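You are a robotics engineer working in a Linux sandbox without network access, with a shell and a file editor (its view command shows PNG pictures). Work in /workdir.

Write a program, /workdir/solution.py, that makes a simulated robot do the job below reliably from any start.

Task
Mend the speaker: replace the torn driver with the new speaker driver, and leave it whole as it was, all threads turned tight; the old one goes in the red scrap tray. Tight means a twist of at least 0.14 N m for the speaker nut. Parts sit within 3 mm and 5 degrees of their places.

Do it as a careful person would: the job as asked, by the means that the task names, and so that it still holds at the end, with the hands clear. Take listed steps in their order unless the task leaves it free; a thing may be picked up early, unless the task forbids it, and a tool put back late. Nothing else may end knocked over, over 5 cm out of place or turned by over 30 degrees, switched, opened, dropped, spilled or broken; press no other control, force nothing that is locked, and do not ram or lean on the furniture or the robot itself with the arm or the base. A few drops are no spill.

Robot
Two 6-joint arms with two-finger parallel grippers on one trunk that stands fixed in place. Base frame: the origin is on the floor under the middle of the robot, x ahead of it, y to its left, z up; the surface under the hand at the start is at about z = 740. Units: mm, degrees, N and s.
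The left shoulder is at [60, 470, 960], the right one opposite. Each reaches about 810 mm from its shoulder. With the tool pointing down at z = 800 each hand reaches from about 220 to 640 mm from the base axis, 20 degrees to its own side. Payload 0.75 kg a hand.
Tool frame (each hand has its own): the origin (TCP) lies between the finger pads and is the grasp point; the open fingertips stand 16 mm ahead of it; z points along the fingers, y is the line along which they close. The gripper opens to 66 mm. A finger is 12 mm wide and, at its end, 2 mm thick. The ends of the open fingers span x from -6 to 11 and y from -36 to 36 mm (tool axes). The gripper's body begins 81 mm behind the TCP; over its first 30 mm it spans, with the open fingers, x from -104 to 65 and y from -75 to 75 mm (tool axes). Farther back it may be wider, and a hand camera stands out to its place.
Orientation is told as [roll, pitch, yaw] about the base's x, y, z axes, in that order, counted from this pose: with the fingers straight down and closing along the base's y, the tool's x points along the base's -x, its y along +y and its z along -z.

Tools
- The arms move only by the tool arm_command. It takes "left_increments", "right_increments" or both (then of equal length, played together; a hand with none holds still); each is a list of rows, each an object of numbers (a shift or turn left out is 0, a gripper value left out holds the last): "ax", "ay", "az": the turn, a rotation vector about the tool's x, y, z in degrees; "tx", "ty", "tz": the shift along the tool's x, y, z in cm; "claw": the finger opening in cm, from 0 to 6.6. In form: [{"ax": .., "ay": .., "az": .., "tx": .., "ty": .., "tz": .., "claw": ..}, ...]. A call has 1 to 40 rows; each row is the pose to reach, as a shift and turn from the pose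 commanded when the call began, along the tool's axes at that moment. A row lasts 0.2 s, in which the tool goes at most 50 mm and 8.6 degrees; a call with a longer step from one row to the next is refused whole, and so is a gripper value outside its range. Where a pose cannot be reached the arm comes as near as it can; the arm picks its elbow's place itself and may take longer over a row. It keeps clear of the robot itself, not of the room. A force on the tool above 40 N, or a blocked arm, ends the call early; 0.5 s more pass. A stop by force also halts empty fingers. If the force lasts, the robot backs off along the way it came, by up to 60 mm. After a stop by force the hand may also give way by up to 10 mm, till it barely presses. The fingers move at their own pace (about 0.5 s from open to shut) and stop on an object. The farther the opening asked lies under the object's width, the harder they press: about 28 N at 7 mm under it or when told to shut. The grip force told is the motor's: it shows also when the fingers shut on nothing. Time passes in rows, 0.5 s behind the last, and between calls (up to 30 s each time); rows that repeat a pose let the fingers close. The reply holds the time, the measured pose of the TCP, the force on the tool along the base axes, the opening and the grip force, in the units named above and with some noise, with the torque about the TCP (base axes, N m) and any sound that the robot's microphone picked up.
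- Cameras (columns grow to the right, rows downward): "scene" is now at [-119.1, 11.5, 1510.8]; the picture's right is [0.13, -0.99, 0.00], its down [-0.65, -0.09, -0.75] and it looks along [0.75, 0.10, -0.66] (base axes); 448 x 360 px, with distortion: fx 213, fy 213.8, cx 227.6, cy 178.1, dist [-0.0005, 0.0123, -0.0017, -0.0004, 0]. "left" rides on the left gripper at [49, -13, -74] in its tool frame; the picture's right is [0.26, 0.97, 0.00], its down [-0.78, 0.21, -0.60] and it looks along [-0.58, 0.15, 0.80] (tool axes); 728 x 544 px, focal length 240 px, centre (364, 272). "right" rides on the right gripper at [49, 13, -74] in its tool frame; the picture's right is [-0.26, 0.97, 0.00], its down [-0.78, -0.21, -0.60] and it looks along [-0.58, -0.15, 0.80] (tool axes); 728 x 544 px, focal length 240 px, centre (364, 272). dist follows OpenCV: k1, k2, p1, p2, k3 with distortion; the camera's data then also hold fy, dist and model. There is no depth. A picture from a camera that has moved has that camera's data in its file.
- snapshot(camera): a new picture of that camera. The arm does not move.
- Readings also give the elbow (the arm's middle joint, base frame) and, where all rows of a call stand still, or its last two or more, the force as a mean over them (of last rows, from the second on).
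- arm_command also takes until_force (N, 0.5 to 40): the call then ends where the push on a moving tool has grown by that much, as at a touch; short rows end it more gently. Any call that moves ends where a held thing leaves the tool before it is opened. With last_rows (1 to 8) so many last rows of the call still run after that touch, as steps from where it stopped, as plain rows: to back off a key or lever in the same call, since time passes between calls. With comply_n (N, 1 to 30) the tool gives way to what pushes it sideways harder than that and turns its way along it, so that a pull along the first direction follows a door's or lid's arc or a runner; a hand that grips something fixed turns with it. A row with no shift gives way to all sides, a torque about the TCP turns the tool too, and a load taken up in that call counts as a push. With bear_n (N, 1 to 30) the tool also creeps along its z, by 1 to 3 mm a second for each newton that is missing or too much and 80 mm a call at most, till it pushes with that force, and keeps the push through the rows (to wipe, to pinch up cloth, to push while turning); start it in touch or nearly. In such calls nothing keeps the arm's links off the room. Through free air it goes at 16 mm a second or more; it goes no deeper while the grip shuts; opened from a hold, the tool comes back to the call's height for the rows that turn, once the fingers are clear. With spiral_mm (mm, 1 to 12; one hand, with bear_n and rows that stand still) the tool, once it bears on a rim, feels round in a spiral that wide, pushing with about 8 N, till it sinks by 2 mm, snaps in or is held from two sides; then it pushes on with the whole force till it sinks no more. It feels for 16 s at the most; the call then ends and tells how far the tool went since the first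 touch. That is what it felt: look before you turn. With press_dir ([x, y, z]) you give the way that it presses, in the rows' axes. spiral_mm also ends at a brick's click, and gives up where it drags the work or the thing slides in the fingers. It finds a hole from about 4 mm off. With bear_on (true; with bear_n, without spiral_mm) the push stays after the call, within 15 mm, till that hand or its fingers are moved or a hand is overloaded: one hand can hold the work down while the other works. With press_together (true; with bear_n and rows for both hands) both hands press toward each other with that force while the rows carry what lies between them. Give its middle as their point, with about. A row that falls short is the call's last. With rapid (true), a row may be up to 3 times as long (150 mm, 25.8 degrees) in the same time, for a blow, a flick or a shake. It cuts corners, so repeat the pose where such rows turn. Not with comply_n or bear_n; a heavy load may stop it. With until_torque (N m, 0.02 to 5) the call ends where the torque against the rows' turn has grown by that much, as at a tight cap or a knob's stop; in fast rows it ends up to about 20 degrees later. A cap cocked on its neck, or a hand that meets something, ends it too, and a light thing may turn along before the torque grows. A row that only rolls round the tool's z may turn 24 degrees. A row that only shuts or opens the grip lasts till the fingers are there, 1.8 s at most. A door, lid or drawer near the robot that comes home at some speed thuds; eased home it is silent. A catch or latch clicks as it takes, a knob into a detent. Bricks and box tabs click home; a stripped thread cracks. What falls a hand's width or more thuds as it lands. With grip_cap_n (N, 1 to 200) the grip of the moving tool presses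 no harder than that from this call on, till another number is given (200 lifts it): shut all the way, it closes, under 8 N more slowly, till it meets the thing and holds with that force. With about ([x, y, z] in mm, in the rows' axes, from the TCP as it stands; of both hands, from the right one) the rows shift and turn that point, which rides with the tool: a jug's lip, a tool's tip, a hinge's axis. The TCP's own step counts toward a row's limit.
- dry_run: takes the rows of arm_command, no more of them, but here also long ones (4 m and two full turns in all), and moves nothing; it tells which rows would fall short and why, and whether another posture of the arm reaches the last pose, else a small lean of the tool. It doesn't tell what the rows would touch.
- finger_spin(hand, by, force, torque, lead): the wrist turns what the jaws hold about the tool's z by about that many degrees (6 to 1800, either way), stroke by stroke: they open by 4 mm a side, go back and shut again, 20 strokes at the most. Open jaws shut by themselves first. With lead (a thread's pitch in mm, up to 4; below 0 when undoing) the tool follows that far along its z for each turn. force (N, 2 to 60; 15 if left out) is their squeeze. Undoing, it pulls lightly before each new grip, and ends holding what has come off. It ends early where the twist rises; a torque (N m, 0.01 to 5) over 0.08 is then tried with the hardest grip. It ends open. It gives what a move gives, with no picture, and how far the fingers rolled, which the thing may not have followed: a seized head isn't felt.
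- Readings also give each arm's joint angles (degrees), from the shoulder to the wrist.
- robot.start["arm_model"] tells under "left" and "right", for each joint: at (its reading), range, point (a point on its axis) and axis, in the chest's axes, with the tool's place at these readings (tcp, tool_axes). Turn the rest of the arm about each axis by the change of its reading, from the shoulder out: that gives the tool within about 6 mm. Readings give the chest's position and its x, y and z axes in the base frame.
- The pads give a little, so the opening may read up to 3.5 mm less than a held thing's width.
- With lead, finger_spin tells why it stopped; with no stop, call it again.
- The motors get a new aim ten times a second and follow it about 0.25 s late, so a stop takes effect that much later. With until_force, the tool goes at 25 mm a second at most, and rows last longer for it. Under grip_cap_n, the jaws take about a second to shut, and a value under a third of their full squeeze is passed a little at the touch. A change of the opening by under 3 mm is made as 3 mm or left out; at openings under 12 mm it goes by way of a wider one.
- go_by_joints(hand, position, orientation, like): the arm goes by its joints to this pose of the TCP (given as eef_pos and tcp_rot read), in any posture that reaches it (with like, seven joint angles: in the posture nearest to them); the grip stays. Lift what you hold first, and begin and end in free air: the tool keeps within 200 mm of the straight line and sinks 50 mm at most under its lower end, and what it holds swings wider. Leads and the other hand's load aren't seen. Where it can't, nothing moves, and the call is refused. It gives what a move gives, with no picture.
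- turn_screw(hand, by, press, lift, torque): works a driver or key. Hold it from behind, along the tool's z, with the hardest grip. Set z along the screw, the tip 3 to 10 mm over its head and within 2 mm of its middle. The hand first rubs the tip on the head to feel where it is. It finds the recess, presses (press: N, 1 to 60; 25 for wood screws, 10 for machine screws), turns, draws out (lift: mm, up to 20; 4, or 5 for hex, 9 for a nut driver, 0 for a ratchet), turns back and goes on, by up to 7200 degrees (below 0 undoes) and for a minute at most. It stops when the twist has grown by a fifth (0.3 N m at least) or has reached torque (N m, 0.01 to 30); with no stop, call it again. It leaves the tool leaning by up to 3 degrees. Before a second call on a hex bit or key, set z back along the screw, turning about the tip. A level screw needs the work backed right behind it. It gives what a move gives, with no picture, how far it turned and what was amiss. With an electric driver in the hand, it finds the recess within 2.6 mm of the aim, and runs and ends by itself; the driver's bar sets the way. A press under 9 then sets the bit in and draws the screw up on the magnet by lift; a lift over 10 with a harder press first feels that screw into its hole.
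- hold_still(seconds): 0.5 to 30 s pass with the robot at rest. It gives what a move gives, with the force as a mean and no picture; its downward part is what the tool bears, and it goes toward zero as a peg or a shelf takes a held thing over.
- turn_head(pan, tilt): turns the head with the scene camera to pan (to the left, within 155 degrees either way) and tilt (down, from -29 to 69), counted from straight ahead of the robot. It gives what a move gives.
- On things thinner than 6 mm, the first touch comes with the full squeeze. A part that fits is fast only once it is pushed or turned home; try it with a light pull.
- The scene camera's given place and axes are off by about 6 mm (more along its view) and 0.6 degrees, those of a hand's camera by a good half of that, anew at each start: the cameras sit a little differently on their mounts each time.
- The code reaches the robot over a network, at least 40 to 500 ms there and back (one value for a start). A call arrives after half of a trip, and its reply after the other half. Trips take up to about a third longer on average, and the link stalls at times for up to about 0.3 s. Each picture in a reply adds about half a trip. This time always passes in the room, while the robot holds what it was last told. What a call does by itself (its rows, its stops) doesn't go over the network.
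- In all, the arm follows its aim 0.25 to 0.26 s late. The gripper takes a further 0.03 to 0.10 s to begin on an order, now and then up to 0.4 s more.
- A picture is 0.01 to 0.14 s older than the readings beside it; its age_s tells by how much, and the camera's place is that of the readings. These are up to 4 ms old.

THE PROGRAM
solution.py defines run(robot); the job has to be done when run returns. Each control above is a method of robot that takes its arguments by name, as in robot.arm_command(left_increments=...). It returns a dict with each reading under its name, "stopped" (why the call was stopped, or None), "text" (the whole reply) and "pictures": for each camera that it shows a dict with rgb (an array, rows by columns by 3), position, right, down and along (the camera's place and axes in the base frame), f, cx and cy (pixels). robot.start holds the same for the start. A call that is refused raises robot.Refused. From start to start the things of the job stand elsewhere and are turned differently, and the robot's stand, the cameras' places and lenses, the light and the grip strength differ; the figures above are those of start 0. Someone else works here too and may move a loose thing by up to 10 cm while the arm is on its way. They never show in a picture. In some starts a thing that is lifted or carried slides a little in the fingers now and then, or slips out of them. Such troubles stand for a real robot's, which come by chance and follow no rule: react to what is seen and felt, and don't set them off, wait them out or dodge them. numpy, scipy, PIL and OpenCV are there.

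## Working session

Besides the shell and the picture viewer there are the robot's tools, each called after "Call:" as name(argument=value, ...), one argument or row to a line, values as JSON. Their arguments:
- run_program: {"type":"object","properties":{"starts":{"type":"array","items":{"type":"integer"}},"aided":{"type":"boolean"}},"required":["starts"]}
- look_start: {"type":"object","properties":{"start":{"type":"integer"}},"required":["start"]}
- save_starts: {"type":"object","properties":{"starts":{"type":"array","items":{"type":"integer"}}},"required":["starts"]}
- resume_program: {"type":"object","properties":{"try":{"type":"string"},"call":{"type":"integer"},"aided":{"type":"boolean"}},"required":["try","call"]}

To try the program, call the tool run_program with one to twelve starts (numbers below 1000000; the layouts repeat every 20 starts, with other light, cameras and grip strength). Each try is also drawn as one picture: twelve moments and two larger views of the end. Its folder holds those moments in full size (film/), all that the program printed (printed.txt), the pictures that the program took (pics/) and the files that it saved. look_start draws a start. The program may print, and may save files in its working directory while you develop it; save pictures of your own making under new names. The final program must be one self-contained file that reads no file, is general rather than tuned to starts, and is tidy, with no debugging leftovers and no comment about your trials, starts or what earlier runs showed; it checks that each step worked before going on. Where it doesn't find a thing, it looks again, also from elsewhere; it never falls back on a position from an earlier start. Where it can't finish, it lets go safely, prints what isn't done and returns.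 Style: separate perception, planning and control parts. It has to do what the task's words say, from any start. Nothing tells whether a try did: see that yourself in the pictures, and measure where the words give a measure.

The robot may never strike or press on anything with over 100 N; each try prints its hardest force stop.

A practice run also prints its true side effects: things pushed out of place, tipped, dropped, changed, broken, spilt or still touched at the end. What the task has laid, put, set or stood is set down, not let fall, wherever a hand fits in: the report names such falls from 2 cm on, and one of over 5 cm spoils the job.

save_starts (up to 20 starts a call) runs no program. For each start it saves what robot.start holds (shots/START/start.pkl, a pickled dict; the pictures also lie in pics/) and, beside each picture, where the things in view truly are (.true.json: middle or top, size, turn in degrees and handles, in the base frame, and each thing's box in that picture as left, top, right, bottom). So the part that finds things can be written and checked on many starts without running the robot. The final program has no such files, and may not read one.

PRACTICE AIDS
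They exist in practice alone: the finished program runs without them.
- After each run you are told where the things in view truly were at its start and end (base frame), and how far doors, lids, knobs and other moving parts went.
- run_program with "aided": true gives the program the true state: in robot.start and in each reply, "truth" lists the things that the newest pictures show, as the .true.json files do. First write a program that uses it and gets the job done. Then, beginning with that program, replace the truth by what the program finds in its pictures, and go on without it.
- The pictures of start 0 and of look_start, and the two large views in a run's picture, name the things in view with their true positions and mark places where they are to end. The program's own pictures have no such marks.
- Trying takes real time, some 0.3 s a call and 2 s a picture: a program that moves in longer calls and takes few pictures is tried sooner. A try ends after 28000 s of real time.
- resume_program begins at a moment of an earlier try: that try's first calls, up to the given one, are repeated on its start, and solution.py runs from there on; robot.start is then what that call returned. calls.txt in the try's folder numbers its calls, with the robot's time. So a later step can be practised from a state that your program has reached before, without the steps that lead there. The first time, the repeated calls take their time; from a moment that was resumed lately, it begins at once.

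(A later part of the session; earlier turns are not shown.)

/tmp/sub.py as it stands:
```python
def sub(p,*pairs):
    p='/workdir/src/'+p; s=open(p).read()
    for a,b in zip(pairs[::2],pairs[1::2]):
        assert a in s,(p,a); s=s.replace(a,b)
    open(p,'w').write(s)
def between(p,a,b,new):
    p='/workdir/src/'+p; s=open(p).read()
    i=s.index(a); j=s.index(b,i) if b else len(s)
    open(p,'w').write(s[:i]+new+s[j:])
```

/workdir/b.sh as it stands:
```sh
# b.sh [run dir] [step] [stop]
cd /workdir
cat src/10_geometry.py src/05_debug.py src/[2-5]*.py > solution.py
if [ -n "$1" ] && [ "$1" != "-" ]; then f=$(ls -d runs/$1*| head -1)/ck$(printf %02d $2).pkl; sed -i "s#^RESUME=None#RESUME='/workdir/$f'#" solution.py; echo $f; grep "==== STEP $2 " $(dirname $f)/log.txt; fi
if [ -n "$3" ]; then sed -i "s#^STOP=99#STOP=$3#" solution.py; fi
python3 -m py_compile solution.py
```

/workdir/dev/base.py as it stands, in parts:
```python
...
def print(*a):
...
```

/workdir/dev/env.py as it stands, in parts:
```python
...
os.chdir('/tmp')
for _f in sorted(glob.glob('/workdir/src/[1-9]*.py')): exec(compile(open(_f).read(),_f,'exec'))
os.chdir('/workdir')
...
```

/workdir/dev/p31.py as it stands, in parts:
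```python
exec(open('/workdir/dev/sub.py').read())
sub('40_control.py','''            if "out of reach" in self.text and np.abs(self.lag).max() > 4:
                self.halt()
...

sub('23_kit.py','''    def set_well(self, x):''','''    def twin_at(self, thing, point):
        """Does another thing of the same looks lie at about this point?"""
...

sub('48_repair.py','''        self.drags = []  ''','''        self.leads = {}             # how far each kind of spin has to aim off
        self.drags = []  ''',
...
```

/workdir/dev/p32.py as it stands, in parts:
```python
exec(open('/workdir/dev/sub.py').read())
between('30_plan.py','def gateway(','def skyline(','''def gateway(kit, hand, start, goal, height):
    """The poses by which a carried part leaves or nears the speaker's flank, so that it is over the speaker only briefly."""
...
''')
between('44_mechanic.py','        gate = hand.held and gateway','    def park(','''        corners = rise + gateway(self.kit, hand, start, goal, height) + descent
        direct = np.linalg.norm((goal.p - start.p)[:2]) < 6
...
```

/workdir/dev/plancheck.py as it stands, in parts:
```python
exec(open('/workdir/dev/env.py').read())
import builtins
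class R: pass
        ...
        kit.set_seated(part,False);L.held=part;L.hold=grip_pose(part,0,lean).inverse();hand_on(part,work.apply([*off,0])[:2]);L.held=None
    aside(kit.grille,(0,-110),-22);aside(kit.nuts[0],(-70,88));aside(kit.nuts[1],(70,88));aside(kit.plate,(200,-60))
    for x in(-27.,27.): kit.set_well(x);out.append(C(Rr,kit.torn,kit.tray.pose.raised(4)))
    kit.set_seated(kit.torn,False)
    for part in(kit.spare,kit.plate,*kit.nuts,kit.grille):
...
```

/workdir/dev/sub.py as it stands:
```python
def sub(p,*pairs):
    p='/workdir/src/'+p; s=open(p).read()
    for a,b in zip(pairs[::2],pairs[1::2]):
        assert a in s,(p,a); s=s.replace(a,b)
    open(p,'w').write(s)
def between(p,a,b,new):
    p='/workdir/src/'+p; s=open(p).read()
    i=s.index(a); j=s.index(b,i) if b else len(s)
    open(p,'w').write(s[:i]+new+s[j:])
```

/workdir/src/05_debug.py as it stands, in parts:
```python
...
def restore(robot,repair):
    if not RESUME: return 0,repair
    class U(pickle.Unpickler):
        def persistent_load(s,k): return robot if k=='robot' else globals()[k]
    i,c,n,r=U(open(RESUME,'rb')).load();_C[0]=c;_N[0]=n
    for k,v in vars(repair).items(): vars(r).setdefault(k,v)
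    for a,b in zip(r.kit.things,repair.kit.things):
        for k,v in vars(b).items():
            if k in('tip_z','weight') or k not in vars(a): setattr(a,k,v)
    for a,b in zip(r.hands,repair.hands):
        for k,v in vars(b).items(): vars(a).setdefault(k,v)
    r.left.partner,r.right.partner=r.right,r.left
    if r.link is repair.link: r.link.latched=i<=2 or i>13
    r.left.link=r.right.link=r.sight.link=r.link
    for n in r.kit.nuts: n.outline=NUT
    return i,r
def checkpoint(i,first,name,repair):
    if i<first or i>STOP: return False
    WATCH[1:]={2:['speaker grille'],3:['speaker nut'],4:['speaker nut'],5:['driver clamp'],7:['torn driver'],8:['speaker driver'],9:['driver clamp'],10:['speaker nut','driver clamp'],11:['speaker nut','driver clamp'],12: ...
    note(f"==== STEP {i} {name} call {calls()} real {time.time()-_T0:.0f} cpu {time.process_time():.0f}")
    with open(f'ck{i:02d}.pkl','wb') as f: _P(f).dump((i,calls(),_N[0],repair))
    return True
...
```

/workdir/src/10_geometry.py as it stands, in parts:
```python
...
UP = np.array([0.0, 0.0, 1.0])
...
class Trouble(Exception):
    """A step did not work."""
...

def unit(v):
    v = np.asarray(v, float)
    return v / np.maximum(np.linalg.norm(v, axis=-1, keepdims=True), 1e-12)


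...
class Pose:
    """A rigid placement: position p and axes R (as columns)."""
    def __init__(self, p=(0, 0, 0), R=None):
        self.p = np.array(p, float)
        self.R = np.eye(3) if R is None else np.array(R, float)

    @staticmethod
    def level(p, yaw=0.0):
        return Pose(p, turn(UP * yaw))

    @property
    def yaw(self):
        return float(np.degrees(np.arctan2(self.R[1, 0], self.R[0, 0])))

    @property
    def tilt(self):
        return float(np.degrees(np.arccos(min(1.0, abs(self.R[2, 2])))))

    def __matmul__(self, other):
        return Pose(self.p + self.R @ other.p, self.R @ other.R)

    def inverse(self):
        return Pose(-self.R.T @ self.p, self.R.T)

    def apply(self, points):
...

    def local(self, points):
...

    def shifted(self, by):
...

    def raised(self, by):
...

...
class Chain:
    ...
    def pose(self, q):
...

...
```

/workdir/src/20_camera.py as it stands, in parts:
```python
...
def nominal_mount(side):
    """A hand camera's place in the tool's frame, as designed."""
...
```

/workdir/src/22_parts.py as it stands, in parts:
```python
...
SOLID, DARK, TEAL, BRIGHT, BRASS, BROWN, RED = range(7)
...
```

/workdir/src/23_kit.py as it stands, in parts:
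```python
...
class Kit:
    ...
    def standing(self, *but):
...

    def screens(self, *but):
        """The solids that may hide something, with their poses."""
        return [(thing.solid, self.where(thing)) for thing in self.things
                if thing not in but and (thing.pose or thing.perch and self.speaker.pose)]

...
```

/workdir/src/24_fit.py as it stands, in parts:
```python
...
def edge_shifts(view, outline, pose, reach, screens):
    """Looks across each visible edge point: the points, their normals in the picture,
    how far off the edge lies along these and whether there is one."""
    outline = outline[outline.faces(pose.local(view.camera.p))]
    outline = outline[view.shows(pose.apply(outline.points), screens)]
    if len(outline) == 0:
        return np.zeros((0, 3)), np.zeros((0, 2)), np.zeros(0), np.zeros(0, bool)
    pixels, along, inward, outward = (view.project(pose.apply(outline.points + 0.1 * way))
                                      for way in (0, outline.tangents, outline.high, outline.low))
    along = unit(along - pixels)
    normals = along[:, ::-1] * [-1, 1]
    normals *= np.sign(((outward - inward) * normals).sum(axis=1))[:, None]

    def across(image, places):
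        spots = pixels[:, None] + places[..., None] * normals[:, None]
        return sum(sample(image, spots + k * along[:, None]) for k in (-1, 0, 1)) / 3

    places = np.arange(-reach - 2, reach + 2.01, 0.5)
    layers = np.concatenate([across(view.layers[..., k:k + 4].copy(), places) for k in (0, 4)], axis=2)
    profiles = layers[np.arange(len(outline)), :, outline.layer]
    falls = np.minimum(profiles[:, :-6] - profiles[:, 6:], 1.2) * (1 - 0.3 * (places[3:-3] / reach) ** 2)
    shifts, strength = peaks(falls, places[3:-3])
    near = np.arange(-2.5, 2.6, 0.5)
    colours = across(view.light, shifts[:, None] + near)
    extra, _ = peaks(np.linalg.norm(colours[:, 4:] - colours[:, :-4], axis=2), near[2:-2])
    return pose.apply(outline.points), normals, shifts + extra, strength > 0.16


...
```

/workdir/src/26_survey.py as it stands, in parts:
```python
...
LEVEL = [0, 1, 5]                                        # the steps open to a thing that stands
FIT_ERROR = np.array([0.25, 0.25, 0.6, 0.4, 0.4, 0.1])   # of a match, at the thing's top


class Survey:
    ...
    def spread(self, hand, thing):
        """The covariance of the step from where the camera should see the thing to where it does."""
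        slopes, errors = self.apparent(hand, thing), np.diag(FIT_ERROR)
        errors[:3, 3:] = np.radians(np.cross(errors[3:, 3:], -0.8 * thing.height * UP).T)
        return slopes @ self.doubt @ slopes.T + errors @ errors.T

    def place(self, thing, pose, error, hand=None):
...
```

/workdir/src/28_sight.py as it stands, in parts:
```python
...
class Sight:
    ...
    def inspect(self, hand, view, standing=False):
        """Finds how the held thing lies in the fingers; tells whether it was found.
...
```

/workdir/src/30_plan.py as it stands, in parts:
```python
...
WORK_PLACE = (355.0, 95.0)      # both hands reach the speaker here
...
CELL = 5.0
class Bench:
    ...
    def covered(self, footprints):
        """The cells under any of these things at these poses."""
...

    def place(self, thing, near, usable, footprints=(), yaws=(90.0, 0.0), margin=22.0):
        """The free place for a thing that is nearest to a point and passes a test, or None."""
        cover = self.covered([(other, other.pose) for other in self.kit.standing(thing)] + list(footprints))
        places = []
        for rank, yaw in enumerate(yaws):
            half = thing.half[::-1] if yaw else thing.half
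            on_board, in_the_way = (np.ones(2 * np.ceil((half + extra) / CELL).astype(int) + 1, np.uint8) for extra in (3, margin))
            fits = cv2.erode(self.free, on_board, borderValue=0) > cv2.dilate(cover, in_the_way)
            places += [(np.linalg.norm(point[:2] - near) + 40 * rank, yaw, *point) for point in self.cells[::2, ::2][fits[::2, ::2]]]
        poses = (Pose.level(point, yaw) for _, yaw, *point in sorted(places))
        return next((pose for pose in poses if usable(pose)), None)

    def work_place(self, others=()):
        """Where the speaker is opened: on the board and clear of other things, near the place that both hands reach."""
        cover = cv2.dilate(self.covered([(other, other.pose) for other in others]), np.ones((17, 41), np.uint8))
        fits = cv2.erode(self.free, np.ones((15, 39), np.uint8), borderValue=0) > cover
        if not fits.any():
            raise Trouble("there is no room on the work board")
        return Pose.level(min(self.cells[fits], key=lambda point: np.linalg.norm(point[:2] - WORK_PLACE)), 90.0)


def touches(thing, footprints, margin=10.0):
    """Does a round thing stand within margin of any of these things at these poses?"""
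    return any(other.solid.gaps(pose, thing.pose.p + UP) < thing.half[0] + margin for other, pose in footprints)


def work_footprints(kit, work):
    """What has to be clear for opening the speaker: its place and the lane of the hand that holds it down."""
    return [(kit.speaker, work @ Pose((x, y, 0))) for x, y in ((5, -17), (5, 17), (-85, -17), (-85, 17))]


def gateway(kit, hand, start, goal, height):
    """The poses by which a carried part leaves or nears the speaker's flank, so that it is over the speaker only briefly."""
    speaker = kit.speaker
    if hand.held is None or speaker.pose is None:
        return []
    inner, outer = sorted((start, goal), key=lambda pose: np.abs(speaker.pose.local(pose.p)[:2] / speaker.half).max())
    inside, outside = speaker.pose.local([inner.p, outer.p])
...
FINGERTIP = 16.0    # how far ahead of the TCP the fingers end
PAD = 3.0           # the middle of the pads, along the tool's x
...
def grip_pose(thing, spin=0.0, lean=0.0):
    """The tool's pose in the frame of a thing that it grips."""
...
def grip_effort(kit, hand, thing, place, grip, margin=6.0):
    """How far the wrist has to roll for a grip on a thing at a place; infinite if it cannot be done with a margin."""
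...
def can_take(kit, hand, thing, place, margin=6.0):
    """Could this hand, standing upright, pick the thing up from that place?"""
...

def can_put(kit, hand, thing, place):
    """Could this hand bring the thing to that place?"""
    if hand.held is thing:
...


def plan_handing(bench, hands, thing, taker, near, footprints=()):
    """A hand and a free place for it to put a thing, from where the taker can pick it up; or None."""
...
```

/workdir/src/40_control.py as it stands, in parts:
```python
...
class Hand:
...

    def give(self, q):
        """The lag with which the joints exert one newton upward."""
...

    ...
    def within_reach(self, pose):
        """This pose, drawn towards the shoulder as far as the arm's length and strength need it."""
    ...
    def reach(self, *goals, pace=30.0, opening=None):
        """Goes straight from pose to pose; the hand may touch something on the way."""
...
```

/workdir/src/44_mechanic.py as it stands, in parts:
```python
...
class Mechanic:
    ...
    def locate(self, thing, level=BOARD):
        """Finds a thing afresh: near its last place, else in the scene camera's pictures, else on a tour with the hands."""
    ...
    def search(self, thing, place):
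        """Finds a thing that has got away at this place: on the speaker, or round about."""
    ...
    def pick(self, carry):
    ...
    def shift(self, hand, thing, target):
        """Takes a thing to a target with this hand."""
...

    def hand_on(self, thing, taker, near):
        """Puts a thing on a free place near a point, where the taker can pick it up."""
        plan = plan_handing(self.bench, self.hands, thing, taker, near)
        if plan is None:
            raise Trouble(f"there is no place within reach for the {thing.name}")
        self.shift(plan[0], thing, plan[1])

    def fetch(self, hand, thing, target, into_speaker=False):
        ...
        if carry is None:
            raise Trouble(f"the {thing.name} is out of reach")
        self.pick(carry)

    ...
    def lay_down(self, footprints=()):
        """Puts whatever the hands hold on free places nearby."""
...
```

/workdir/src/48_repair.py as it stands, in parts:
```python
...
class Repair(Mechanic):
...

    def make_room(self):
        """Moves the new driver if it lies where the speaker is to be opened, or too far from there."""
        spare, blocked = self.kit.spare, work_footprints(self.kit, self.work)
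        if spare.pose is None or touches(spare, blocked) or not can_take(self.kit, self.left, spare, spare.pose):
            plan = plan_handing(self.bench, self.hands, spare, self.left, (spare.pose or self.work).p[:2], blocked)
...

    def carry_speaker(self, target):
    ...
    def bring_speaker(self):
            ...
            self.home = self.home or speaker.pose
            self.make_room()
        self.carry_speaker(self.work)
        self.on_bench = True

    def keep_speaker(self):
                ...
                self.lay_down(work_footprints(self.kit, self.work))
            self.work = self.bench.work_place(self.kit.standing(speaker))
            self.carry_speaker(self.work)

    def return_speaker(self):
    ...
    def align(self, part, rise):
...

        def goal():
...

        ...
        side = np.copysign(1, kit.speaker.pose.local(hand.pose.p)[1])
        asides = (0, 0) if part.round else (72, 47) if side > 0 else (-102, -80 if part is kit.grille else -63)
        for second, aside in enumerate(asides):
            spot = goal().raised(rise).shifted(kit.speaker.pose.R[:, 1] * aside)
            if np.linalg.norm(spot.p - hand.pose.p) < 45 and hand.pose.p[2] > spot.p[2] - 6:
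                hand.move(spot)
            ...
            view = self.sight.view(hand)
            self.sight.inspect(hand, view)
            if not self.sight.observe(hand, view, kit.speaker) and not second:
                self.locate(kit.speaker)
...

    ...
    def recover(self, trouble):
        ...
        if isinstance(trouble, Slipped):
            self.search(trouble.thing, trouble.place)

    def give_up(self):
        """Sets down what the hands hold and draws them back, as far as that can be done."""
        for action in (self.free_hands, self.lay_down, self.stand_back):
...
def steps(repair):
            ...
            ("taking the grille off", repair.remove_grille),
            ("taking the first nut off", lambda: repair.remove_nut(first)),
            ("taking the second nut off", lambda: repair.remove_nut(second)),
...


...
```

```bash
cd /workdir && cat > dev/p33.py <<'EOF'
exec(open('/workdir/dev/sub.py').read())
# (a)
sub('26_survey.py','''        return slopes @ self.doubt @ slopes.T + errors @ errors.T
''','''        sight = thing.pose.p - hand.pose.apply(nominal_mount(hand.side).p)
        depth = np.r_[sight * np.linalg.norm(sight) * SIZE_ERROR / thing.half.max(), 0, 0, 0]
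        return slopes @ self.doubt @ slopes.T + errors @ errors.T + np.outer(depth, depth)
''','''FIT_ERROR = np.array([0.25, 0.25, 0.6, 0.4, 0.4, 0.1])   # of a match, at the thing's top
''','''FIT_ERROR = np.array([0.25, 0.25, 0.6, 0.4, 0.4, 0.1])   # of a match, at the thing's top
SIZE_ERROR = 0.0025                                      # of the angle, in radians, that a thing spans
''')
# (f)
sub('24_fit.py','''    profiles = layers[np.arange(len(outline)), :, outline.layer]
    falls = np.minimum(profiles[:, :-6] - profiles[:, 6:], 1.2) * (1 - 0.3 * (places[3:-3] / reach) ** 2)
''','''    falls = layers[:, :-6] - layers[:, 6:]
    falls[..., BRASS] = np.maximum(falls[..., BRASS], 0.5 * falls[..., SOLID])     # glare may whiten brass
    falls = np.minimum(falls[np.arange(len(outline)), :, outline.layer], 1.2) * (1 - 0.3 * (places[3:-3] / reach) ** 2)
''')
# (b), (d)
sub('10_geometry.py','''def unit(v):''','''class Hemmed(Trouble):
    """No hand can take a thing from where it is to where it belongs."""

    def __init__(self, thing):
        super().__init__(f"the {thing.name} is out of reach")
        self.thing = thing


def unit(v):''')
sub('23_kit.py','''    def screens(self, *but):''','''    def footprints(self, *but):
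        return [(thing, thing.pose) for thing in self.standing(*but)]

    def screens(self, *but):''')
between('30_plan.py','    def place(self, thing, near','def touches(','''    def place(self, thing, near, usable, footprints=(), yaws=(90.0, 0.0), margin=22.0):
        """The free place for a thing that is nearest to a point and passes a test, or None."""
        cover = self.covered(self.kit.footprints(thing) + list(footprints))
        places = []
        for rank, yaw in enumerate(yaws):
            half = thing.half[::-1] if yaw else thing.half
            on_board, in_the_way = (np.ones(2 * np.ceil((half + extra) / CELL).astype(int) + 1, np.uint8)
                                    for extra in (14 if thing.round else 3, margin))
            fits = cv2.erode(self.free, on_board, borderValue=0) > cv2.dilate(cover, in_the_way)
            places += [(np.linalg.norm(point[:2] - near) + 40 * rank, yaw, *point) for point in self.cells[::2, ::2][fits[::2, ::2]]]
        poses = (Pose.level(point, yaw) for _, yaw, *point in sorted(places))
        return next((pose for pose in poses if usable(pose)), None)

    def work_place(self, footprints=(), usable=lambda pose: True):
        """Where the speaker is worked on: on the board, clear of these footprints and near where both hands reach."""
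        cover = cv2.dilate(self.covered(footprints), np.ones((17, 41), np.uint8))
        fits = cv2.erode(self.free, np.ones((15, 39), np.uint8), borderValue=0) > cover
        for point in sorted(self.cells[fits], key=lambda point: np.linalg.norm(point[:2] - WORK_PLACE)):
            if usable(Pose.level(point, 90.0)):
                return Pose.level(point, 90.0)
        raise Trouble("there is no room on the work board")


def berth(thing):
    """Footprints that keep other things far enough from a thing for the fingers to get round it."""
    ends = (-45, 0, 45) if thing.round else (0,)
    return [(thing, thing.pose @ Pose((x, y, 0))) for x in ends for y in (-45, 0, 45)]


def neighbour(kit, thing):
    """The movable thing that stands nearest to this one, if that is near enough to be in the way."""
    axis = thing.pose.apply(np.linspace(-1, 1, 9)[:, None] * [thing.half[0] - thing.half[1], 0, 0] + UP)
    gaps = {other: other.solid.gaps(other.pose, axis).min() - thing.half[1] for other in kit.standing(thing, kit.tray)}
    return min((other for other in gaps if gaps[other] < 55), key=gaps.get, default=None)


''')
sub('30_plan.py','''def can_put(kit''','''def can_work(kit, hand, place):
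    """Could this hand turn both nuts of a speaker at that place?"""
    return all(np.isfinite(grip_effort(kit, hand, nut, place @ nut.seat, grip_pose(nut), 15.0)) for nut in kit.nuts)


def can_put(kit''')
sub('44_mechanic.py','''            raise Trouble(f"there is no place within reach for the {thing.name}")
        self.shift(plan[0], thing, plan[1])''','''            raise Hemmed(thing)
        self.shift(plan[0], thing, plan[1])''',
'''            raise Trouble(f"the {thing.name} is out of reach")
        self.pick(carry)''','''            raise Hemmed(thing)
        self.pick(carry)''')
sub('48_repair.py','''            self.work = self.bench.work_place(self.kit.standing(speaker))
            self.carry_speaker(self.work)
''','''            self.work = self.bench.work_place(self.kit.footprints(speaker))
            self.carry_speaker(self.work)

    def make_way(self, thing):
        """Moves what stands next to a thing that the fingers cannot get round."""
        kit = self.kit
        other = neighbour(kit, thing)
        if other is kit.speaker and self.on_bench:
            self.work = self.bench.work_place(kit.footprints(other) + berth(thing), lambda pose: can_work(kit, self.left, pose))
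            self.carry_speaker(self.work)
        elif other and other is not kit.speaker:
            self.hand_on(other, self.left, other.pose.p[:2], berth(thing))
        else:
            self.locate(thing, thing.pose.p[2])
''','''            self.search(trouble.thing, trouble.place)
''','''            self.search(trouble.thing, trouble.place)
        elif isinstance(trouble, Hemmed) and trouble.thing.pose:
            self.make_way(trouble.thing)
''')
sub('44_mechanic.py','''    def hand_on(self, thing, taker, near):''','''    def hand_on(self, thing, taker, near, footprints=()):''',
'''plan = plan_handing(self.bench, self.hands, thing, taker, near)''','''plan = plan_handing(self.bench, self.hands, thing, taker, near, footprints)''')
# (c), (e)
sub('48_repair.py','''        asides = (0, 0) if part.round else (72, 47) if side > 0 else (-102, -80 if part is kit.grille else -63)
        for second, aside in enumerate(asides):
            spot = goal().raised(rise).shifted(kit.speaker.pose.R[:, 1] * aside)
''','''        flank = kit.speaker.half[1] + part.half[1]
        asides = (0, 0) if part.round else side * (flank + np.array((23, 5) if side > 0 else (48, 20)))
        for second, aside in enumerate(asides):
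            spot = hand.within_reach(goal().raised(rise).shifted(kit.speaker.pose.R[:, 1] * aside))
''','''            self.sight.inspect(hand, view)
            if not self.sight.observe''','''            if self.sight.inspect(hand, view) and hand.overlap < 3.5 and not part.round:
                self.lay_down()
                raise Trouble(f"the {part.name} has slid to the fingertips")
            if not self.sight.observe''')
sub('40_control.py','''    def give(self, q):''','''    @property
    def overlap(self):
        """How far the fingertips reach down past the top of the held thing."""
        return self.held.height - self.hold.local([PAD, 0, FINGERTIP])[2]

    def give(self, q):''')
EOF
python3 dev/p33.py && sh b.sh - && python3 dev/plancheck.py
```

```text
0 w(355,95)|new (446,-21)>(450,50) r25|spk l0|gri >(530,140) |nut >(290,-40) |nut >(310,260) |cla >(410,300) |r15|r33|l0|l0|l0|l0|l0 0.6
1 w(355,95)|spk l0|gri >(460,250)X |nut >(300,-40) |nut >(310,260) |cla >(410,340)X |r15|r33|l0|l0|l0|l0|l0 0.4
2 w(355,95)|new (552,124)>(530,140) l15|spk l0|gri >(450,220) |nut >(460,60) |nut >(320,260) |cla >(370,380) |r15|r33|l0|l0|l0|l0|l0 0.8
3 w(355,95)|new (308,161)>(260,160) l0|spk l0|gri >(470,100) |nut >(250,20) |nut >(270,220) |cla >(410,300) |r15|r33|l0|l0|l0|l0|l0 0.7
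4 w(355,95)|new (393,-67)>(260,-70) r0|spk l0|gri >(460,220) |nut >(250,20) |nut >(250,160) |cla >(370,300) |r15|r33|l0|l0|l0|l0|l0 0.9
5 w(355,95)|new (336,98)>(260,100) l0|spk l0|gri >(470,90) |nut >(250,20) |nut >(250,160) |cla >(410,300) |r15|r33|l0|l0|l0|l0|l0 0.7
6 w(355,95)|new (392,137)>(450,140) l0|spk l0|gri >(450,280) |nut >(250,20) |nut >(250,160) |cla >(360,300) |r15|r33|l0|l0|l0|l0|l0 0.6
7 w(355,95)|spk r20|gri >(520,120) |nut >(290,-40) |nut >(290,230) |cla >(370,300) |r15|r33|l0|l0|l0|l0|l0 0.6
8 w(355,95)|new (430,22)>(450,50) l0|spk l0|gri >(460,220) |nut >(250,20) |nut >(250,160) |cla >(370,300) |r15|r33|l0|l0|l0|l0|l0 0.6
9 w(355,95)|spk l0|gri >(410,270)X |nut >(250,20) |nut >(250,160) |cla >(410,360)X |r15|r33|l0|l0|l0|l0|l0 0.4
10 w(355,95)|new (394,-73)>(260,-70) r0|spk l0|gri >(450,220) |nut >(250,20) |nut >(250,160) |cla >(310,290)X |r15|r33|l0|l0|l0|l0|l0 0.8
11 w(355,95)|spk l0|gri >(470,90) |nut >(360,260) |nut >(420,230) |cla >(420,350) |r15|r33|l0|l0|l0|l0|l0 0.7
12 w(355,95)|spk l0|gri >(470,90) |nut >(250,20) |nut >(250,160) |cla >(470,290) |r15|r33|l0|l0|l0|l0|l0 0.7
13 w(355,95)|FAIL new driver|spk l0|gri >(470,90) |nut >(290,-40) |nut >(280,160)X |cla >(410,290)X |r15|r33|FAIL new driver|FAIL|l0|l0|l0|l0 2.6
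14 w(355,95)|spk l0|gri >(460,250) |nut >(260,-10) |nut >(270,160)X |cla >(370,300) |r15|r33|l0|l0|l0|l0|l0 0.7
15 w(360,95)|new (476,20)>(460,60) l15|spk l0|gri >(540,150) |nut >(460,120) |nut >(340,260) |cla >(420,300) |r15|r33|l0|l0|l0|l0|l0 0.9
16 w(355,95)|spk l0|gri >(470,90) |nut >(290,230) |nut >(290,280) |cla >(470,290) |r15|r33|l0|l0|l0|l0|l0 0.5
17 w(355,95)|FAIL new driver|spk l0|gri >(470,90) |nut >(320,-40) |nut >(300,260) |cla >(410,300) |r15|r33|new (583,17)>(490,230) l33|l0|l0|l0|l0|l0 1.1
18 w(355,95)|new (459,-58)>(450,50) r25|spk l0|gri >(470,190) |nut >(250,40) |nut >(250,160) |cla >(390,310) |r15|r33|l0|l0|l0|l0|l0 0.9
19 w(355,95)|FAIL new driver|spk l0|gri >(470,90) |nut >(280,-30) |nut >(290,230) |cla >(410,300) |r15|r33|FAIL new driver|FAIL|l0|l0|l0|l0 3.3
```

```bash
cd /workdir && cat > dev/p34.py <<'EOF'
exec(open('/workdir/dev/sub.py').read())
between('30_plan.py','            on_board, in_the_way = ','        poses = (Pose.level','''            snug, roomy, apart = (np.ones(2 * np.ceil((half + extra) / CELL).astype(int) + 1, np.uint8) for extra in (3, 14, margin))
            fits = cv2.erode(self.free, snug, borderValue=0) > cv2.dilate(cover, apart)
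            costs = np.linalg.norm(self.cells[..., :2] - near, axis=2) + 40 * rank
            costs += (120 if thing.round else 25) * (1 - cv2.erode(self.free, roomy, borderValue=0))
            places += [(costs[i, j], yaw, *self.cells[i, j]) for i, j in 2 * np.argwhere(fits[::2, ::2])]
''')
EOF
python3 dev/p34.py && sh b.sh - && python3 dev/plancheck.py
```

```text
0 w(355,95)|new (446,-21)>(450,50) r25|spk l0|gri >(530,140) |nut >(290,-40) |nut >(310,260) |cla >(410,300) |r15|r33|l0|l0|l0|l0|l0 0.7
1 w(355,95)|spk l0|gri >(460,250)X |nut >(300,-40) |nut >(310,260) |cla >(410,340)X |r15|r33|l0|l0|l0|l0|l0 0.5
2 w(355,95)|new (552,124)>(530,140) l15|spk l0|gri >(450,220) |nut >(460,60) |nut >(320,260) |cla >(370,380) |r15|r33|l0|l0|l0|l0|l0 0.8
3 w(355,95)|new (308,161)>(260,160) l0|spk l0|gri >(470,100) |nut >(250,20) |nut >(270,220) |cla >(410,300) |r15|r33|l0|l0|l0|l0|l0 0.7
4 w(355,95)|new (393,-67)>(260,-70) r0|spk l0|gri >(450,220) |nut >(250,20) |nut >(250,160) |cla >(360,300) |r15|r33|l0|l0|l0|l0|l0 0.5
5 w(355,95)|new (336,98)>(260,100) l0|spk l0|gri >(470,90) |nut >(250,20) |nut >(250,160) |cla >(410,300) |r15|r33|l0|l0|l0|l0|l0 0.5
6 w(355,95)|new (392,137)>(450,140) l0|spk l0|gri >(440,280) |nut >(250,20) |nut >(250,160) |cla >(350,300) |r15|r33|l0|l0|l0|l0|l0 0.7
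7 w(355,95)|spk r20|gri >(520,120) |nut >(290,-40) |nut >(290,230) |cla >(370,300) |r15|r33|l0|l0|l0|l0|l0 0.4
8 w(355,95)|new (430,22)>(450,50) l0|spk l0|gri >(450,220) |nut >(250,20) |nut >(250,160) |cla >(360,300) |r15|r33|l0|l0|l0|l0|l0 0.5
9 w(355,95)|spk l0|gri >(400,270)X |nut >(250,20) |nut >(250,160) |cla >(410,360)X |r15|r33|l0|l0|l0|l0|l0 0.4
10 w(355,95)|new (394,-73)>(260,-70) r0|spk l0|gri >(450,220) |nut >(250,20) |nut >(250,160) |cla >(310,280)X |r15|r33|l0|l0|l0|l0|l0 0.6
11 w(355,95)|spk l0|gri >(470,90) |nut >(320,-40) |nut >(360,260) |cla >(420,300) |r15|r33|l0|l0|l0|l0|l0 0.4
12 w(355,95)|spk l0|gri >(470,90) |nut >(250,20) |nut >(250,160) |cla >(470,290) |r15|r33|l0|l0|l0|l0|l0 0.4
13 w(355,95)|FAIL new driver|spk l0|gri >(470,90) |nut >(290,-40) |nut >(280,160)X |cla >(410,290)X |r15|r33|FAIL new driver|FAIL|l0|l0|l0|l0 2.7
14 w(355,95)|spk l0|gri >(460,250) |nut >(260,-10) |nut >(270,160)X |cla >(370,300) |r15|r33|l0|l0|l0|l0|l0 0.5
15 w(360,95)|new (476,20)>(460,60) l15|spk l0|gri >(540,150) |nut >(460,120) |nut >(340,260) |cla >(420,300) |r15|r33|l0|l0|l0|l0|l0 0.6
16 w(355,95)|spk l0|gri >(470,90) |nut >(280,60)X |nut >(290,230) |cla >(470,290) |r15|r33|l0|l0|l0|l0|l0 0.3
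17 w(355,95)|FAIL new driver|spk l0|gri >(470,90) |nut >(320,-40) |nut >(300,260) |cla >(440,290) |r15|r33|new (583,17)>(360,240) l33|l0|l0|l0|l0|l0 0.9
18 w(355,95)|new (459,-58)>(450,50) r25|spk l0|gri >(470,190) |nut >(250,40) |nut >(250,160) |cla >(390,310) |r15|r33|l0|l0|l0|l0|l0 0.7
19 w(355,95)|FAIL new driver|spk l0|gri >(470,90) |nut >(280,-30) |nut >(290,230) |cla >(440,290) |r15|r33|FAIL new driver|FAIL|l0|l0|l0|l0 3.2
```

```bash
cd /workdir && sed 's#/workdir/src/#/workdir/src_bak4/#' dev/env.py > /tmp/env4.py && sed 's#/workdir/dev/env.py#/tmp/env4.py#' dev/plancheck.py > /tmp/pc4.py && python3 /tmp/pc4.py 13 17 19; grep -n "new driver\|TROUBLE" runs/031_start39/log.txt runs/028_start13/log.txt runs/029_start13/log.txt runs/031_start37/log.txt | cut -c1-200 | head -60; python3 - <<'EOF'
import json
for i in (13,17,19):
    for t in json.load(open(f'/workdir/shots/{i}/pics/000_scene.true.json'))['things']:
        if 'centre' in t: print(i,t['name'],t['centre'],t.get('yaw'),t.get('size'))
EOF
```

```text
13 w(355,95)|FAIL new driver|spk l0|gri >(470,90) |nut >(280,20)X |nut >(270,160)X |cla >(410,290)X |r15|r33|new (498,-118)>(310,-50) r0|l0|l0|l0|l0|l0 2.4
17 w(355,95)|FAIL new driver|spk l0|gri >(470,90) |nut >(310,-40) |nut >(290,230) |cla >(410,300) |r15|r33|new (583,17)>(490,230) l33|l0|l0|l0|l0|l0 1.0
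19 w(355,95)|FAIL new driver|spk l0|gri >(470,90) |nut >(270,20)X |nut >(280,160)X |cla >(410,300) |r15|r33|new (522,-113)>(310,-50) r0|l0|l0|l0|l0|l0 2.8
runs/031_start39/log.txt:1:==== STEP 0 finding the speaker and the new driver call 0 real 0 cpu 1
runs/031_start39/log.txt:5:SPOT new driver [(array([607.,  69.]), 90, 65, 0.34), (array([ 512., -106.]), 90, 65, 0.69), (array([393.,  23.]), 90, 26, 0.62), (array([664., 222.]), 90, 65, 0.34), (array
runs/031_start39/log.txt:12:SEE 2 r new driver n=66 share=0.82 step [ 3.5 -4.6 -1.3  1.4  4.2 -2.8] surprise 3
runs/031_start39/log.txt:16:SEE 3 r new driver n=68 share=0.94 step [-0.8 -5.3 -2.2 -0.5 -1.   2.6] surprise 4
runs/031_start39/log.txt:19:SEE 4 r new driver n=68 share=0.85 step [-1.2 -0.5  0.3  0.5 -0.4 -0.1] surprise 5
runs/031_start39/log.txt:28:SEE 5 r new driver n=62 share=0.89 held [-1.2  0.1 -0.2 -0.4 -0.7  0.2]
runs/031_start39/log.txt:31:SEE 6 r new driver n=62 share=0.82 held [ 0.2  0.1 -0.3 -0.1  0.3  0. ]
runs/031_start39/log.txt:355:==== STEP 8 fitting the new driver call 247 real 905 cpu 31
runs/031_start39/log.txt:358:SEE 39 l new driver n=69 share=0.88 step [ 0.   4.5  0.1  0.3  0.1 -0. ] surprise 2
runs/031_start39/log.txt:361:SEE 40 l new driver n=67 share=0.97 step [ 24.4 -80.7  -0.9   0.3   0.1  -0. ] surprise 25198
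runs/031_start39/log.txt:363:TROUBLE the new driver has been moved 
runs/031_start39/log.txt:367:SEE 41 l new driver n=67 share=0.96 step [  2.4 -13.5  -0.8   0.2   0.2   0. ] surprise 103
runs/031_start39/log.txt:370:SEE 42 l new driver n=68 share=0.85 step [ 0.1 -0.1 -0.3  0.1  0.4  0. ] surprise 1
runs/031_start39/log.txt:379:SEE 43 l new driver n=63 share=0.84 held [-1.4 -0.5  0.1  0.4  0.2 -0.4]
runs/031_start39/log.txt:382:SEE 44 l new driver n=62 share=0.84 held [-0.   0.1  0.3  0.1  0.2 -0.1]
runs/031_start39/log.txt:388:SEE 45 l new driver n=69 share=0.90 step [ 0.8 -1.4 -0.5 -0.3  0.2  0. ] surprise 1
runs/031_start39/log.txt:391:SEE 46 l new driver n=69 share=0.91 step [ 0.1 -0.1  0.6 -0.7  0.2  0. ] surprise 2
runs/031_start39/log.txt:402:SEE 47 l new driver n=63 share=0.92 held [ 0.  -0.1 -0.   0.1  0.2 -0. ]
runs/031_start39/log.txt:406:SEE 48 l new driver n=63 share=0.87 held [-0.   0.1 -0.1  0.  -0.1 -0. ]
runs/031_start39/log.txt:411:SEE 50 l new driver n=63 share=0.89 held [-0.  0.  0. -0. -0.  0.]
runs/031_start39/log.txt:428:SEE 53 l new driver n=48 share=1.00 part [-0.4  0.3 -1.   1.1  2.2 -0. ]
runs/028_start13/log.txt:1:==== STEP 0 finding the speaker and the new driver call 0 real 0 cpu 1
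runs/028_start13/log.txt:5:SPOT new driver [(array([ 531., -110.]), 90, 66, 0.82), (array([219., 322.]), 90, 65, 0.35), (array([ 499., -378.]), 90, 66, 0.38), (array([700.,  16.]), 90, 66, 0.29), (arr
runs/028_start13/log.txt:12:SEE 2 r new driver n=66 share=0.79 step [-35.   -4.7   1.7  -0.5   0.9   0.4] surprise 1
runs/028_start13/log.txt:16:SEE 3 r new driver n=68 share=0.87 step [-2.  -2.6 -1.  -0.1 -0.8  1.2] surprise 5
runs/028_start13/log.txt:19:SEE 4 r new driver n=68 share=0.90 step [-0.7 -0.5  0.3  0.5 -0.3  0.1] surprise 2
runs/028_start13/log.txt:29:SEE 5 r new driver n=62 share=0.81 held [-0.4  0.  -0.1 -0.4 -0.1  0.3]
runs/028_start13/log.txt:32:SEE 6 r new driver n=63 share=0.79 held [ 0.3  0.1 -0.6 -0.   0.1  0. ]
runs/028_start13/log.txt:166:TROUBLE the fingers did not hold the nut
runs/028_start13/log.txt:327:TROUBLE the fingers did not get the torn driver
runs/028_start13/log.txt:349:TROUBLE the fingers did not get the torn driver
runs/028_start13/log.txt:376:==== STEP 8 fitting the new driver call 281 real 806 cpu 41
runs/028_start13/log.txt:379:SEE 46 l new driver n=69 share=0.93 step [-3.1  0.1 -2.6  0.3  0.3 -0. ] surprise 3
runs/028_start13/log.txt:382:SEE 47 l new driver n=69 share=0.72 step [-0.3  0.5 -0.7 -0.  -0.   0. ] surprise 2
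runs/028_start13/log.txt:390:SEE 48 l new driver n=65 share=0.71 held [-0.7 -0.   0.  -0.2 -0.1 -0. ]
runs/028_start13/log.txt:394:SEE 49 l new driver n=65 share=0.83 held [ 0.1 -0.  -0.4 -0.  -0.4 -0. ]
runs/028_start13/log.txt:399:SEE 51 l new driver n=65 share=0.83 held [-0.  0.  0. -0. -0. -0.]
runs/028_start13/log.txt:417:SEE 54 l new driver n=48 share=1.00 part [-0.3  0.  -0.9 -0.1  1.7 -0. ]
runs/028_start13/log.txt:541:TROUBLE the fingers did not hold the nut
runs/028_start13/log.txt:687:TROUBLE the fingers did not hold the nut
runs/028_start13/log.txt:710:TROUBLE the fingers did not hold the nut
runs/028_start13/log.txt:738:TROUBLE the fingers did not hold the nut
runs/028_start13/log.txt:764:TROUBLE the fingers did not hold the nut
runs/028_start13/log.txt:785:TROUBLE the fingers did not hold the nut
runs/029_start13/log.txt:111:TROUBLE the speaker has been moved
runs/031_start37/log.txt:1:==== STEP 0 finding the speaker and the new driver call 0 real 0 cpu 1
runs/031_start37/log.txt:5:SPOT new driver [(array([737., 334.]), 90, 66, 0.35), (array([659.,  99.]), 90, 65, 0.34), (array([679., 198.]), 90, 65, 0.28), (array([745., -69.]), 90, 65, 0.29), (array([
runs/031_start37/log.txt:11:SPOT new driver [(array([662., 101.]), 90, 65, 0.37), (array([686., 207.]), 90, 65, 0.28), (array([446., 256.]), 90, 34, 0.59), (array([545., 301.]), 90, 56, 0.59), (array(
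runs/031_start37/log.txt:13:SEE 2 l new driver n=26 share=0.23 step [  7.9 -85.   -4.1  -2.1  -1.1  -1.7] surprise 11
runs/031_start37/log.txt:15:SPOT new driver [(array([553., 308.]), 90, 65, 0.48), (array([758., -63.]), 90, 65, 0.31), (array([709.,  53.]), 90, 65, 0.28), (array([450., 265.]), 90, 43, 0.58), (array(
runs/031_start37/log.txt:17:SEE 3 l new driver n=15 share=0.60 step [  1.5 -13.9   0.9   0.3   0.2  -0.5] surprise 1
runs/031_start37/log.txt:19:SPOT new driver [(array([ 623., -338.]), 90, 65, 0.32), (array([600.,  30.]), 90, 66, 0.65), (array([ 541., -340.]), 90, 66, 0.29), (array([548., 295.]), 90, 55, 0.56), (ar
runs/031_start37/log.txt:21:SEE 4 l new driver n=66 share=0.76 step [ -4.4 -12.2  -3.6  -0.3   1.3   0.8] surprise 1
runs/031_start37/log.txt:327:==== STEP 8 fitting the new driver call 234 real 899 cpu 35
runs/031_start37/log.txt:330:SEE 38 l new driver n=68 share=0.94 step [-7.2  6.  -0.6 -0.1  0.1  0. ] surprise 8
runs/031_start37/log.txt:333:SEE 39 l new driver n=68 share=0.78 step [-0.4  0.5 -0.  -0.2  0.3  0.1] surprise 2
runs/031_start37/log.txt:344:SEE 40 l new driver n=63 share=0.81 held [ 0.2 -0.  -0.1 -0.1  0.1  0.2]
runs/031_start37/log.txt:347:SEE 41 l new driver n=63 share=0.79 held [ 0.2 -0.1 -0.2 -0.   0.2  0. ]
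runs/031_start37/log.txt:353:SEE 42 l new driver n=69 share=0.97 step [ 0.5 -1.7 -0.6 -0.1  0.  -0.1] surprise 0
runs/031_start37/log.txt:356:SEE 43 l new driver n=69 share=0.96 step [-0.2  0.   0.4 -0.1  0.  -0. ] surprise 0
13 speaker body [448.0, 166.0, 789.0] -133.0 [180.0, 56.0, 79.0]
13 speaker driver [498.0, -118.0, 763.0] -148.0 [40.0, 40.0, 26.0]
13 speaker grille [448.0, 166.0, 817.0] -133.0 [180.0, 56.0, 42.0]
13 work board [521.0, 68.0, 745.0] -86.0 [630.0, 550.0, 10.0]
13 scrap tray [436.0, -394.0, 750.0] -122.0 [90.0, 100.0, 20.0]
13 speaker leaflet [695.0, 81.0, 883.0] -86.0 [420.0, 193.0, 265.0]
17 speaker body [507.0, 185.0, 789.0] -58.0 [180.0, 56.0, 79.0]
17 speaker driver [583.0, 17.0, 763.0] -85.0 [40.0, 40.0, 26.0]
17 speaker grille [507.0, 185.0, 817.0] -58.0 [180.0, 56.0, 42.0]
17 work board [547.0, 97.0, 745.0] -86.0 [630.0, 550.0, 10.0]
17 scrap tray [589.0, -324.0, 750.0] -87.0 [90.0, 100.0, 20.0]
17 speaker leaflet [720.0, 108.0, 883.0] -86.0 [420.0, 193.0, 265.0]
19 speaker body [390.0, 91.0, 789.0] -59.0 [180.0, 56.0, 79.0]
19 speaker driver [522.0, -113.0, 763.0] -22.0 [40.0, 40.0, 26.0]
19 speaker grille [390.0, 91.0, 817.0] -59.0 [180.0, 56.0, 42.0]
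19 work board [522.0, 89.0, 745.0] -92.0 [630.0, 550.0, 10.0]
19 scrap tray [530.0, -321.0, 750.0] -54.0 [90.0, 100.0, 20.0]
19 speaker leaflet [695.0, 82.0, 883.0] -92.0 [420.0, 193.0, 265.0]
```

```bash
cd /workdir && cat > dev/p35.py <<'EOF'
exec(open('/workdir/dev/sub.py').read())
sub('48_repair.py','''    def make_room(self):
        """Moves the new driver if it lies where the speaker is to be opened, or too far from there."""
        spare, blocked = self.kit.spare, work_footprints(self.kit, self.work)
''','''    def bring_spare(self, blocked=()):
        """Moves the new driver if it lies on these footprints or, if there is room for it nearer, too far off."""
        spare = self.kit.spare
''','''            self.make_room()
''','''            self.bring_spare(work_footprints(self.kit, self.work))
''','''            ("taking the first nut off"''','''            ("bringing the new driver within reach", repair.bring_spare),
            ("taking the first nut off"''')
sub('05_debug.py','''{2:['speaker grille'],3:['speaker nut'],4:['speaker nut'],5:['driver clamp'],7:['torn driver'],8:['speaker driver'],9:['driver clamp'],10:['speaker nut','driver clamp'],11:['speaker nut','driver clamp'],12:['speaker nut','driver clamp'],13:['speaker grille'],14:['speaker grille'],15:['speaker grille']}''',
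'''{1:['speaker driver'],2:['speaker grille'],3:['speaker driver'],4:['speaker nut'],5:['speaker nut'],6:['driver clamp'],8:['torn driver'],9:['speaker driver'],10:['driver clamp'],11:['speaker nut','driver clamp'],12:['speaker nut','driver clamp'],13:['speaker nut','driver clamp'],14:['speaker grille'],15:['speaker grille'],16:['speaker grille']}''',
'''    if r.link is repair.link: r.link.latched=i<=2 or i>13
''','')
s=open('/workdir/dev/plancheck.py').read()
s=s.replace("aside(kit.grille,(0,-110),-22);","aside(kit.grille,(0,-110),-22)\n    if not can_take(kit,L,kit.spare,kit.spare.pose): hand_on(kit.spare,kit.spare.pose.p[:2])\n    ")
open('/workdir/dev/plancheck.py','w').write(s)
EOF
python3 dev/p35.py && sh b.sh - && python3 dev/plancheck.py 13 17 19 1 7 9 11 12 14 16
```

```text
13 w(355,95)|FAIL new driver|spk l0|gri >(470,90) |new (498,-118)>(310,-50) r0|nut >(280,100)X |nut >(280,160)X |cla >(410,290)X |r15|r33|l0|l0|l0|l0|l0 2.7
17 w(355,95)|FAIL new driver|spk l0|gri >(470,90) |new (583,17)>(550,170) l33|nut >(320,-40) |nut >(300,260) |cla >(440,290) |r15|r33|l0|l0|l0|l0|l0 0.9
19 w(355,95)|FAIL new driver|spk l0|gri >(470,90) |new (522,-113)>(310,-50) r0|nut >(280,10)X |nut >(290,230) |cla >(440,290) |r15|r33|l0|l0|l0|l0|l0 3.7
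1 w(355,95)|spk l0|gri >(460,250)X |nut >(300,-40) |nut >(310,260) |cla >(410,340)X |r15|r33|l0|l0|l0|l0|l0 0.6
7 w(355,95)|spk r20|gri >(520,120) |nut >(290,-40) |nut >(290,230) |cla >(370,300) |r15|r33|l0|l0|l0|l0|l0 0.5
9 w(355,95)|spk l0|gri >(400,270)X |nut >(250,20) |nut >(250,160) |cla >(410,360)X |r15|r33|l0|l0|l0|l0|l0 0.6
11 w(355,95)|spk l0|gri >(470,90) |nut >(320,-40) |nut >(360,260) |cla >(420,300) |r15|r33|l0|l0|l0|l0|l0 0.6
12 w(355,95)|spk l0|gri >(470,90) |nut >(250,20) |nut >(250,160) |cla >(470,290) |r15|r33|l0|l0|l0|l0|l0 0.6
14 w(355,95)|spk l0|gri >(460,250) |nut >(260,-10) |nut >(270,160)X |cla >(370,300) |r15|r33|l0|l0|l0|l0|l0 0.7
16 w(355,95)|spk l0|gri >(470,90) |nut >(280,60)X |nut >(290,230) |cla >(470,290) |r15|r33|l0|l0|l0|l0|l0 0.5
```

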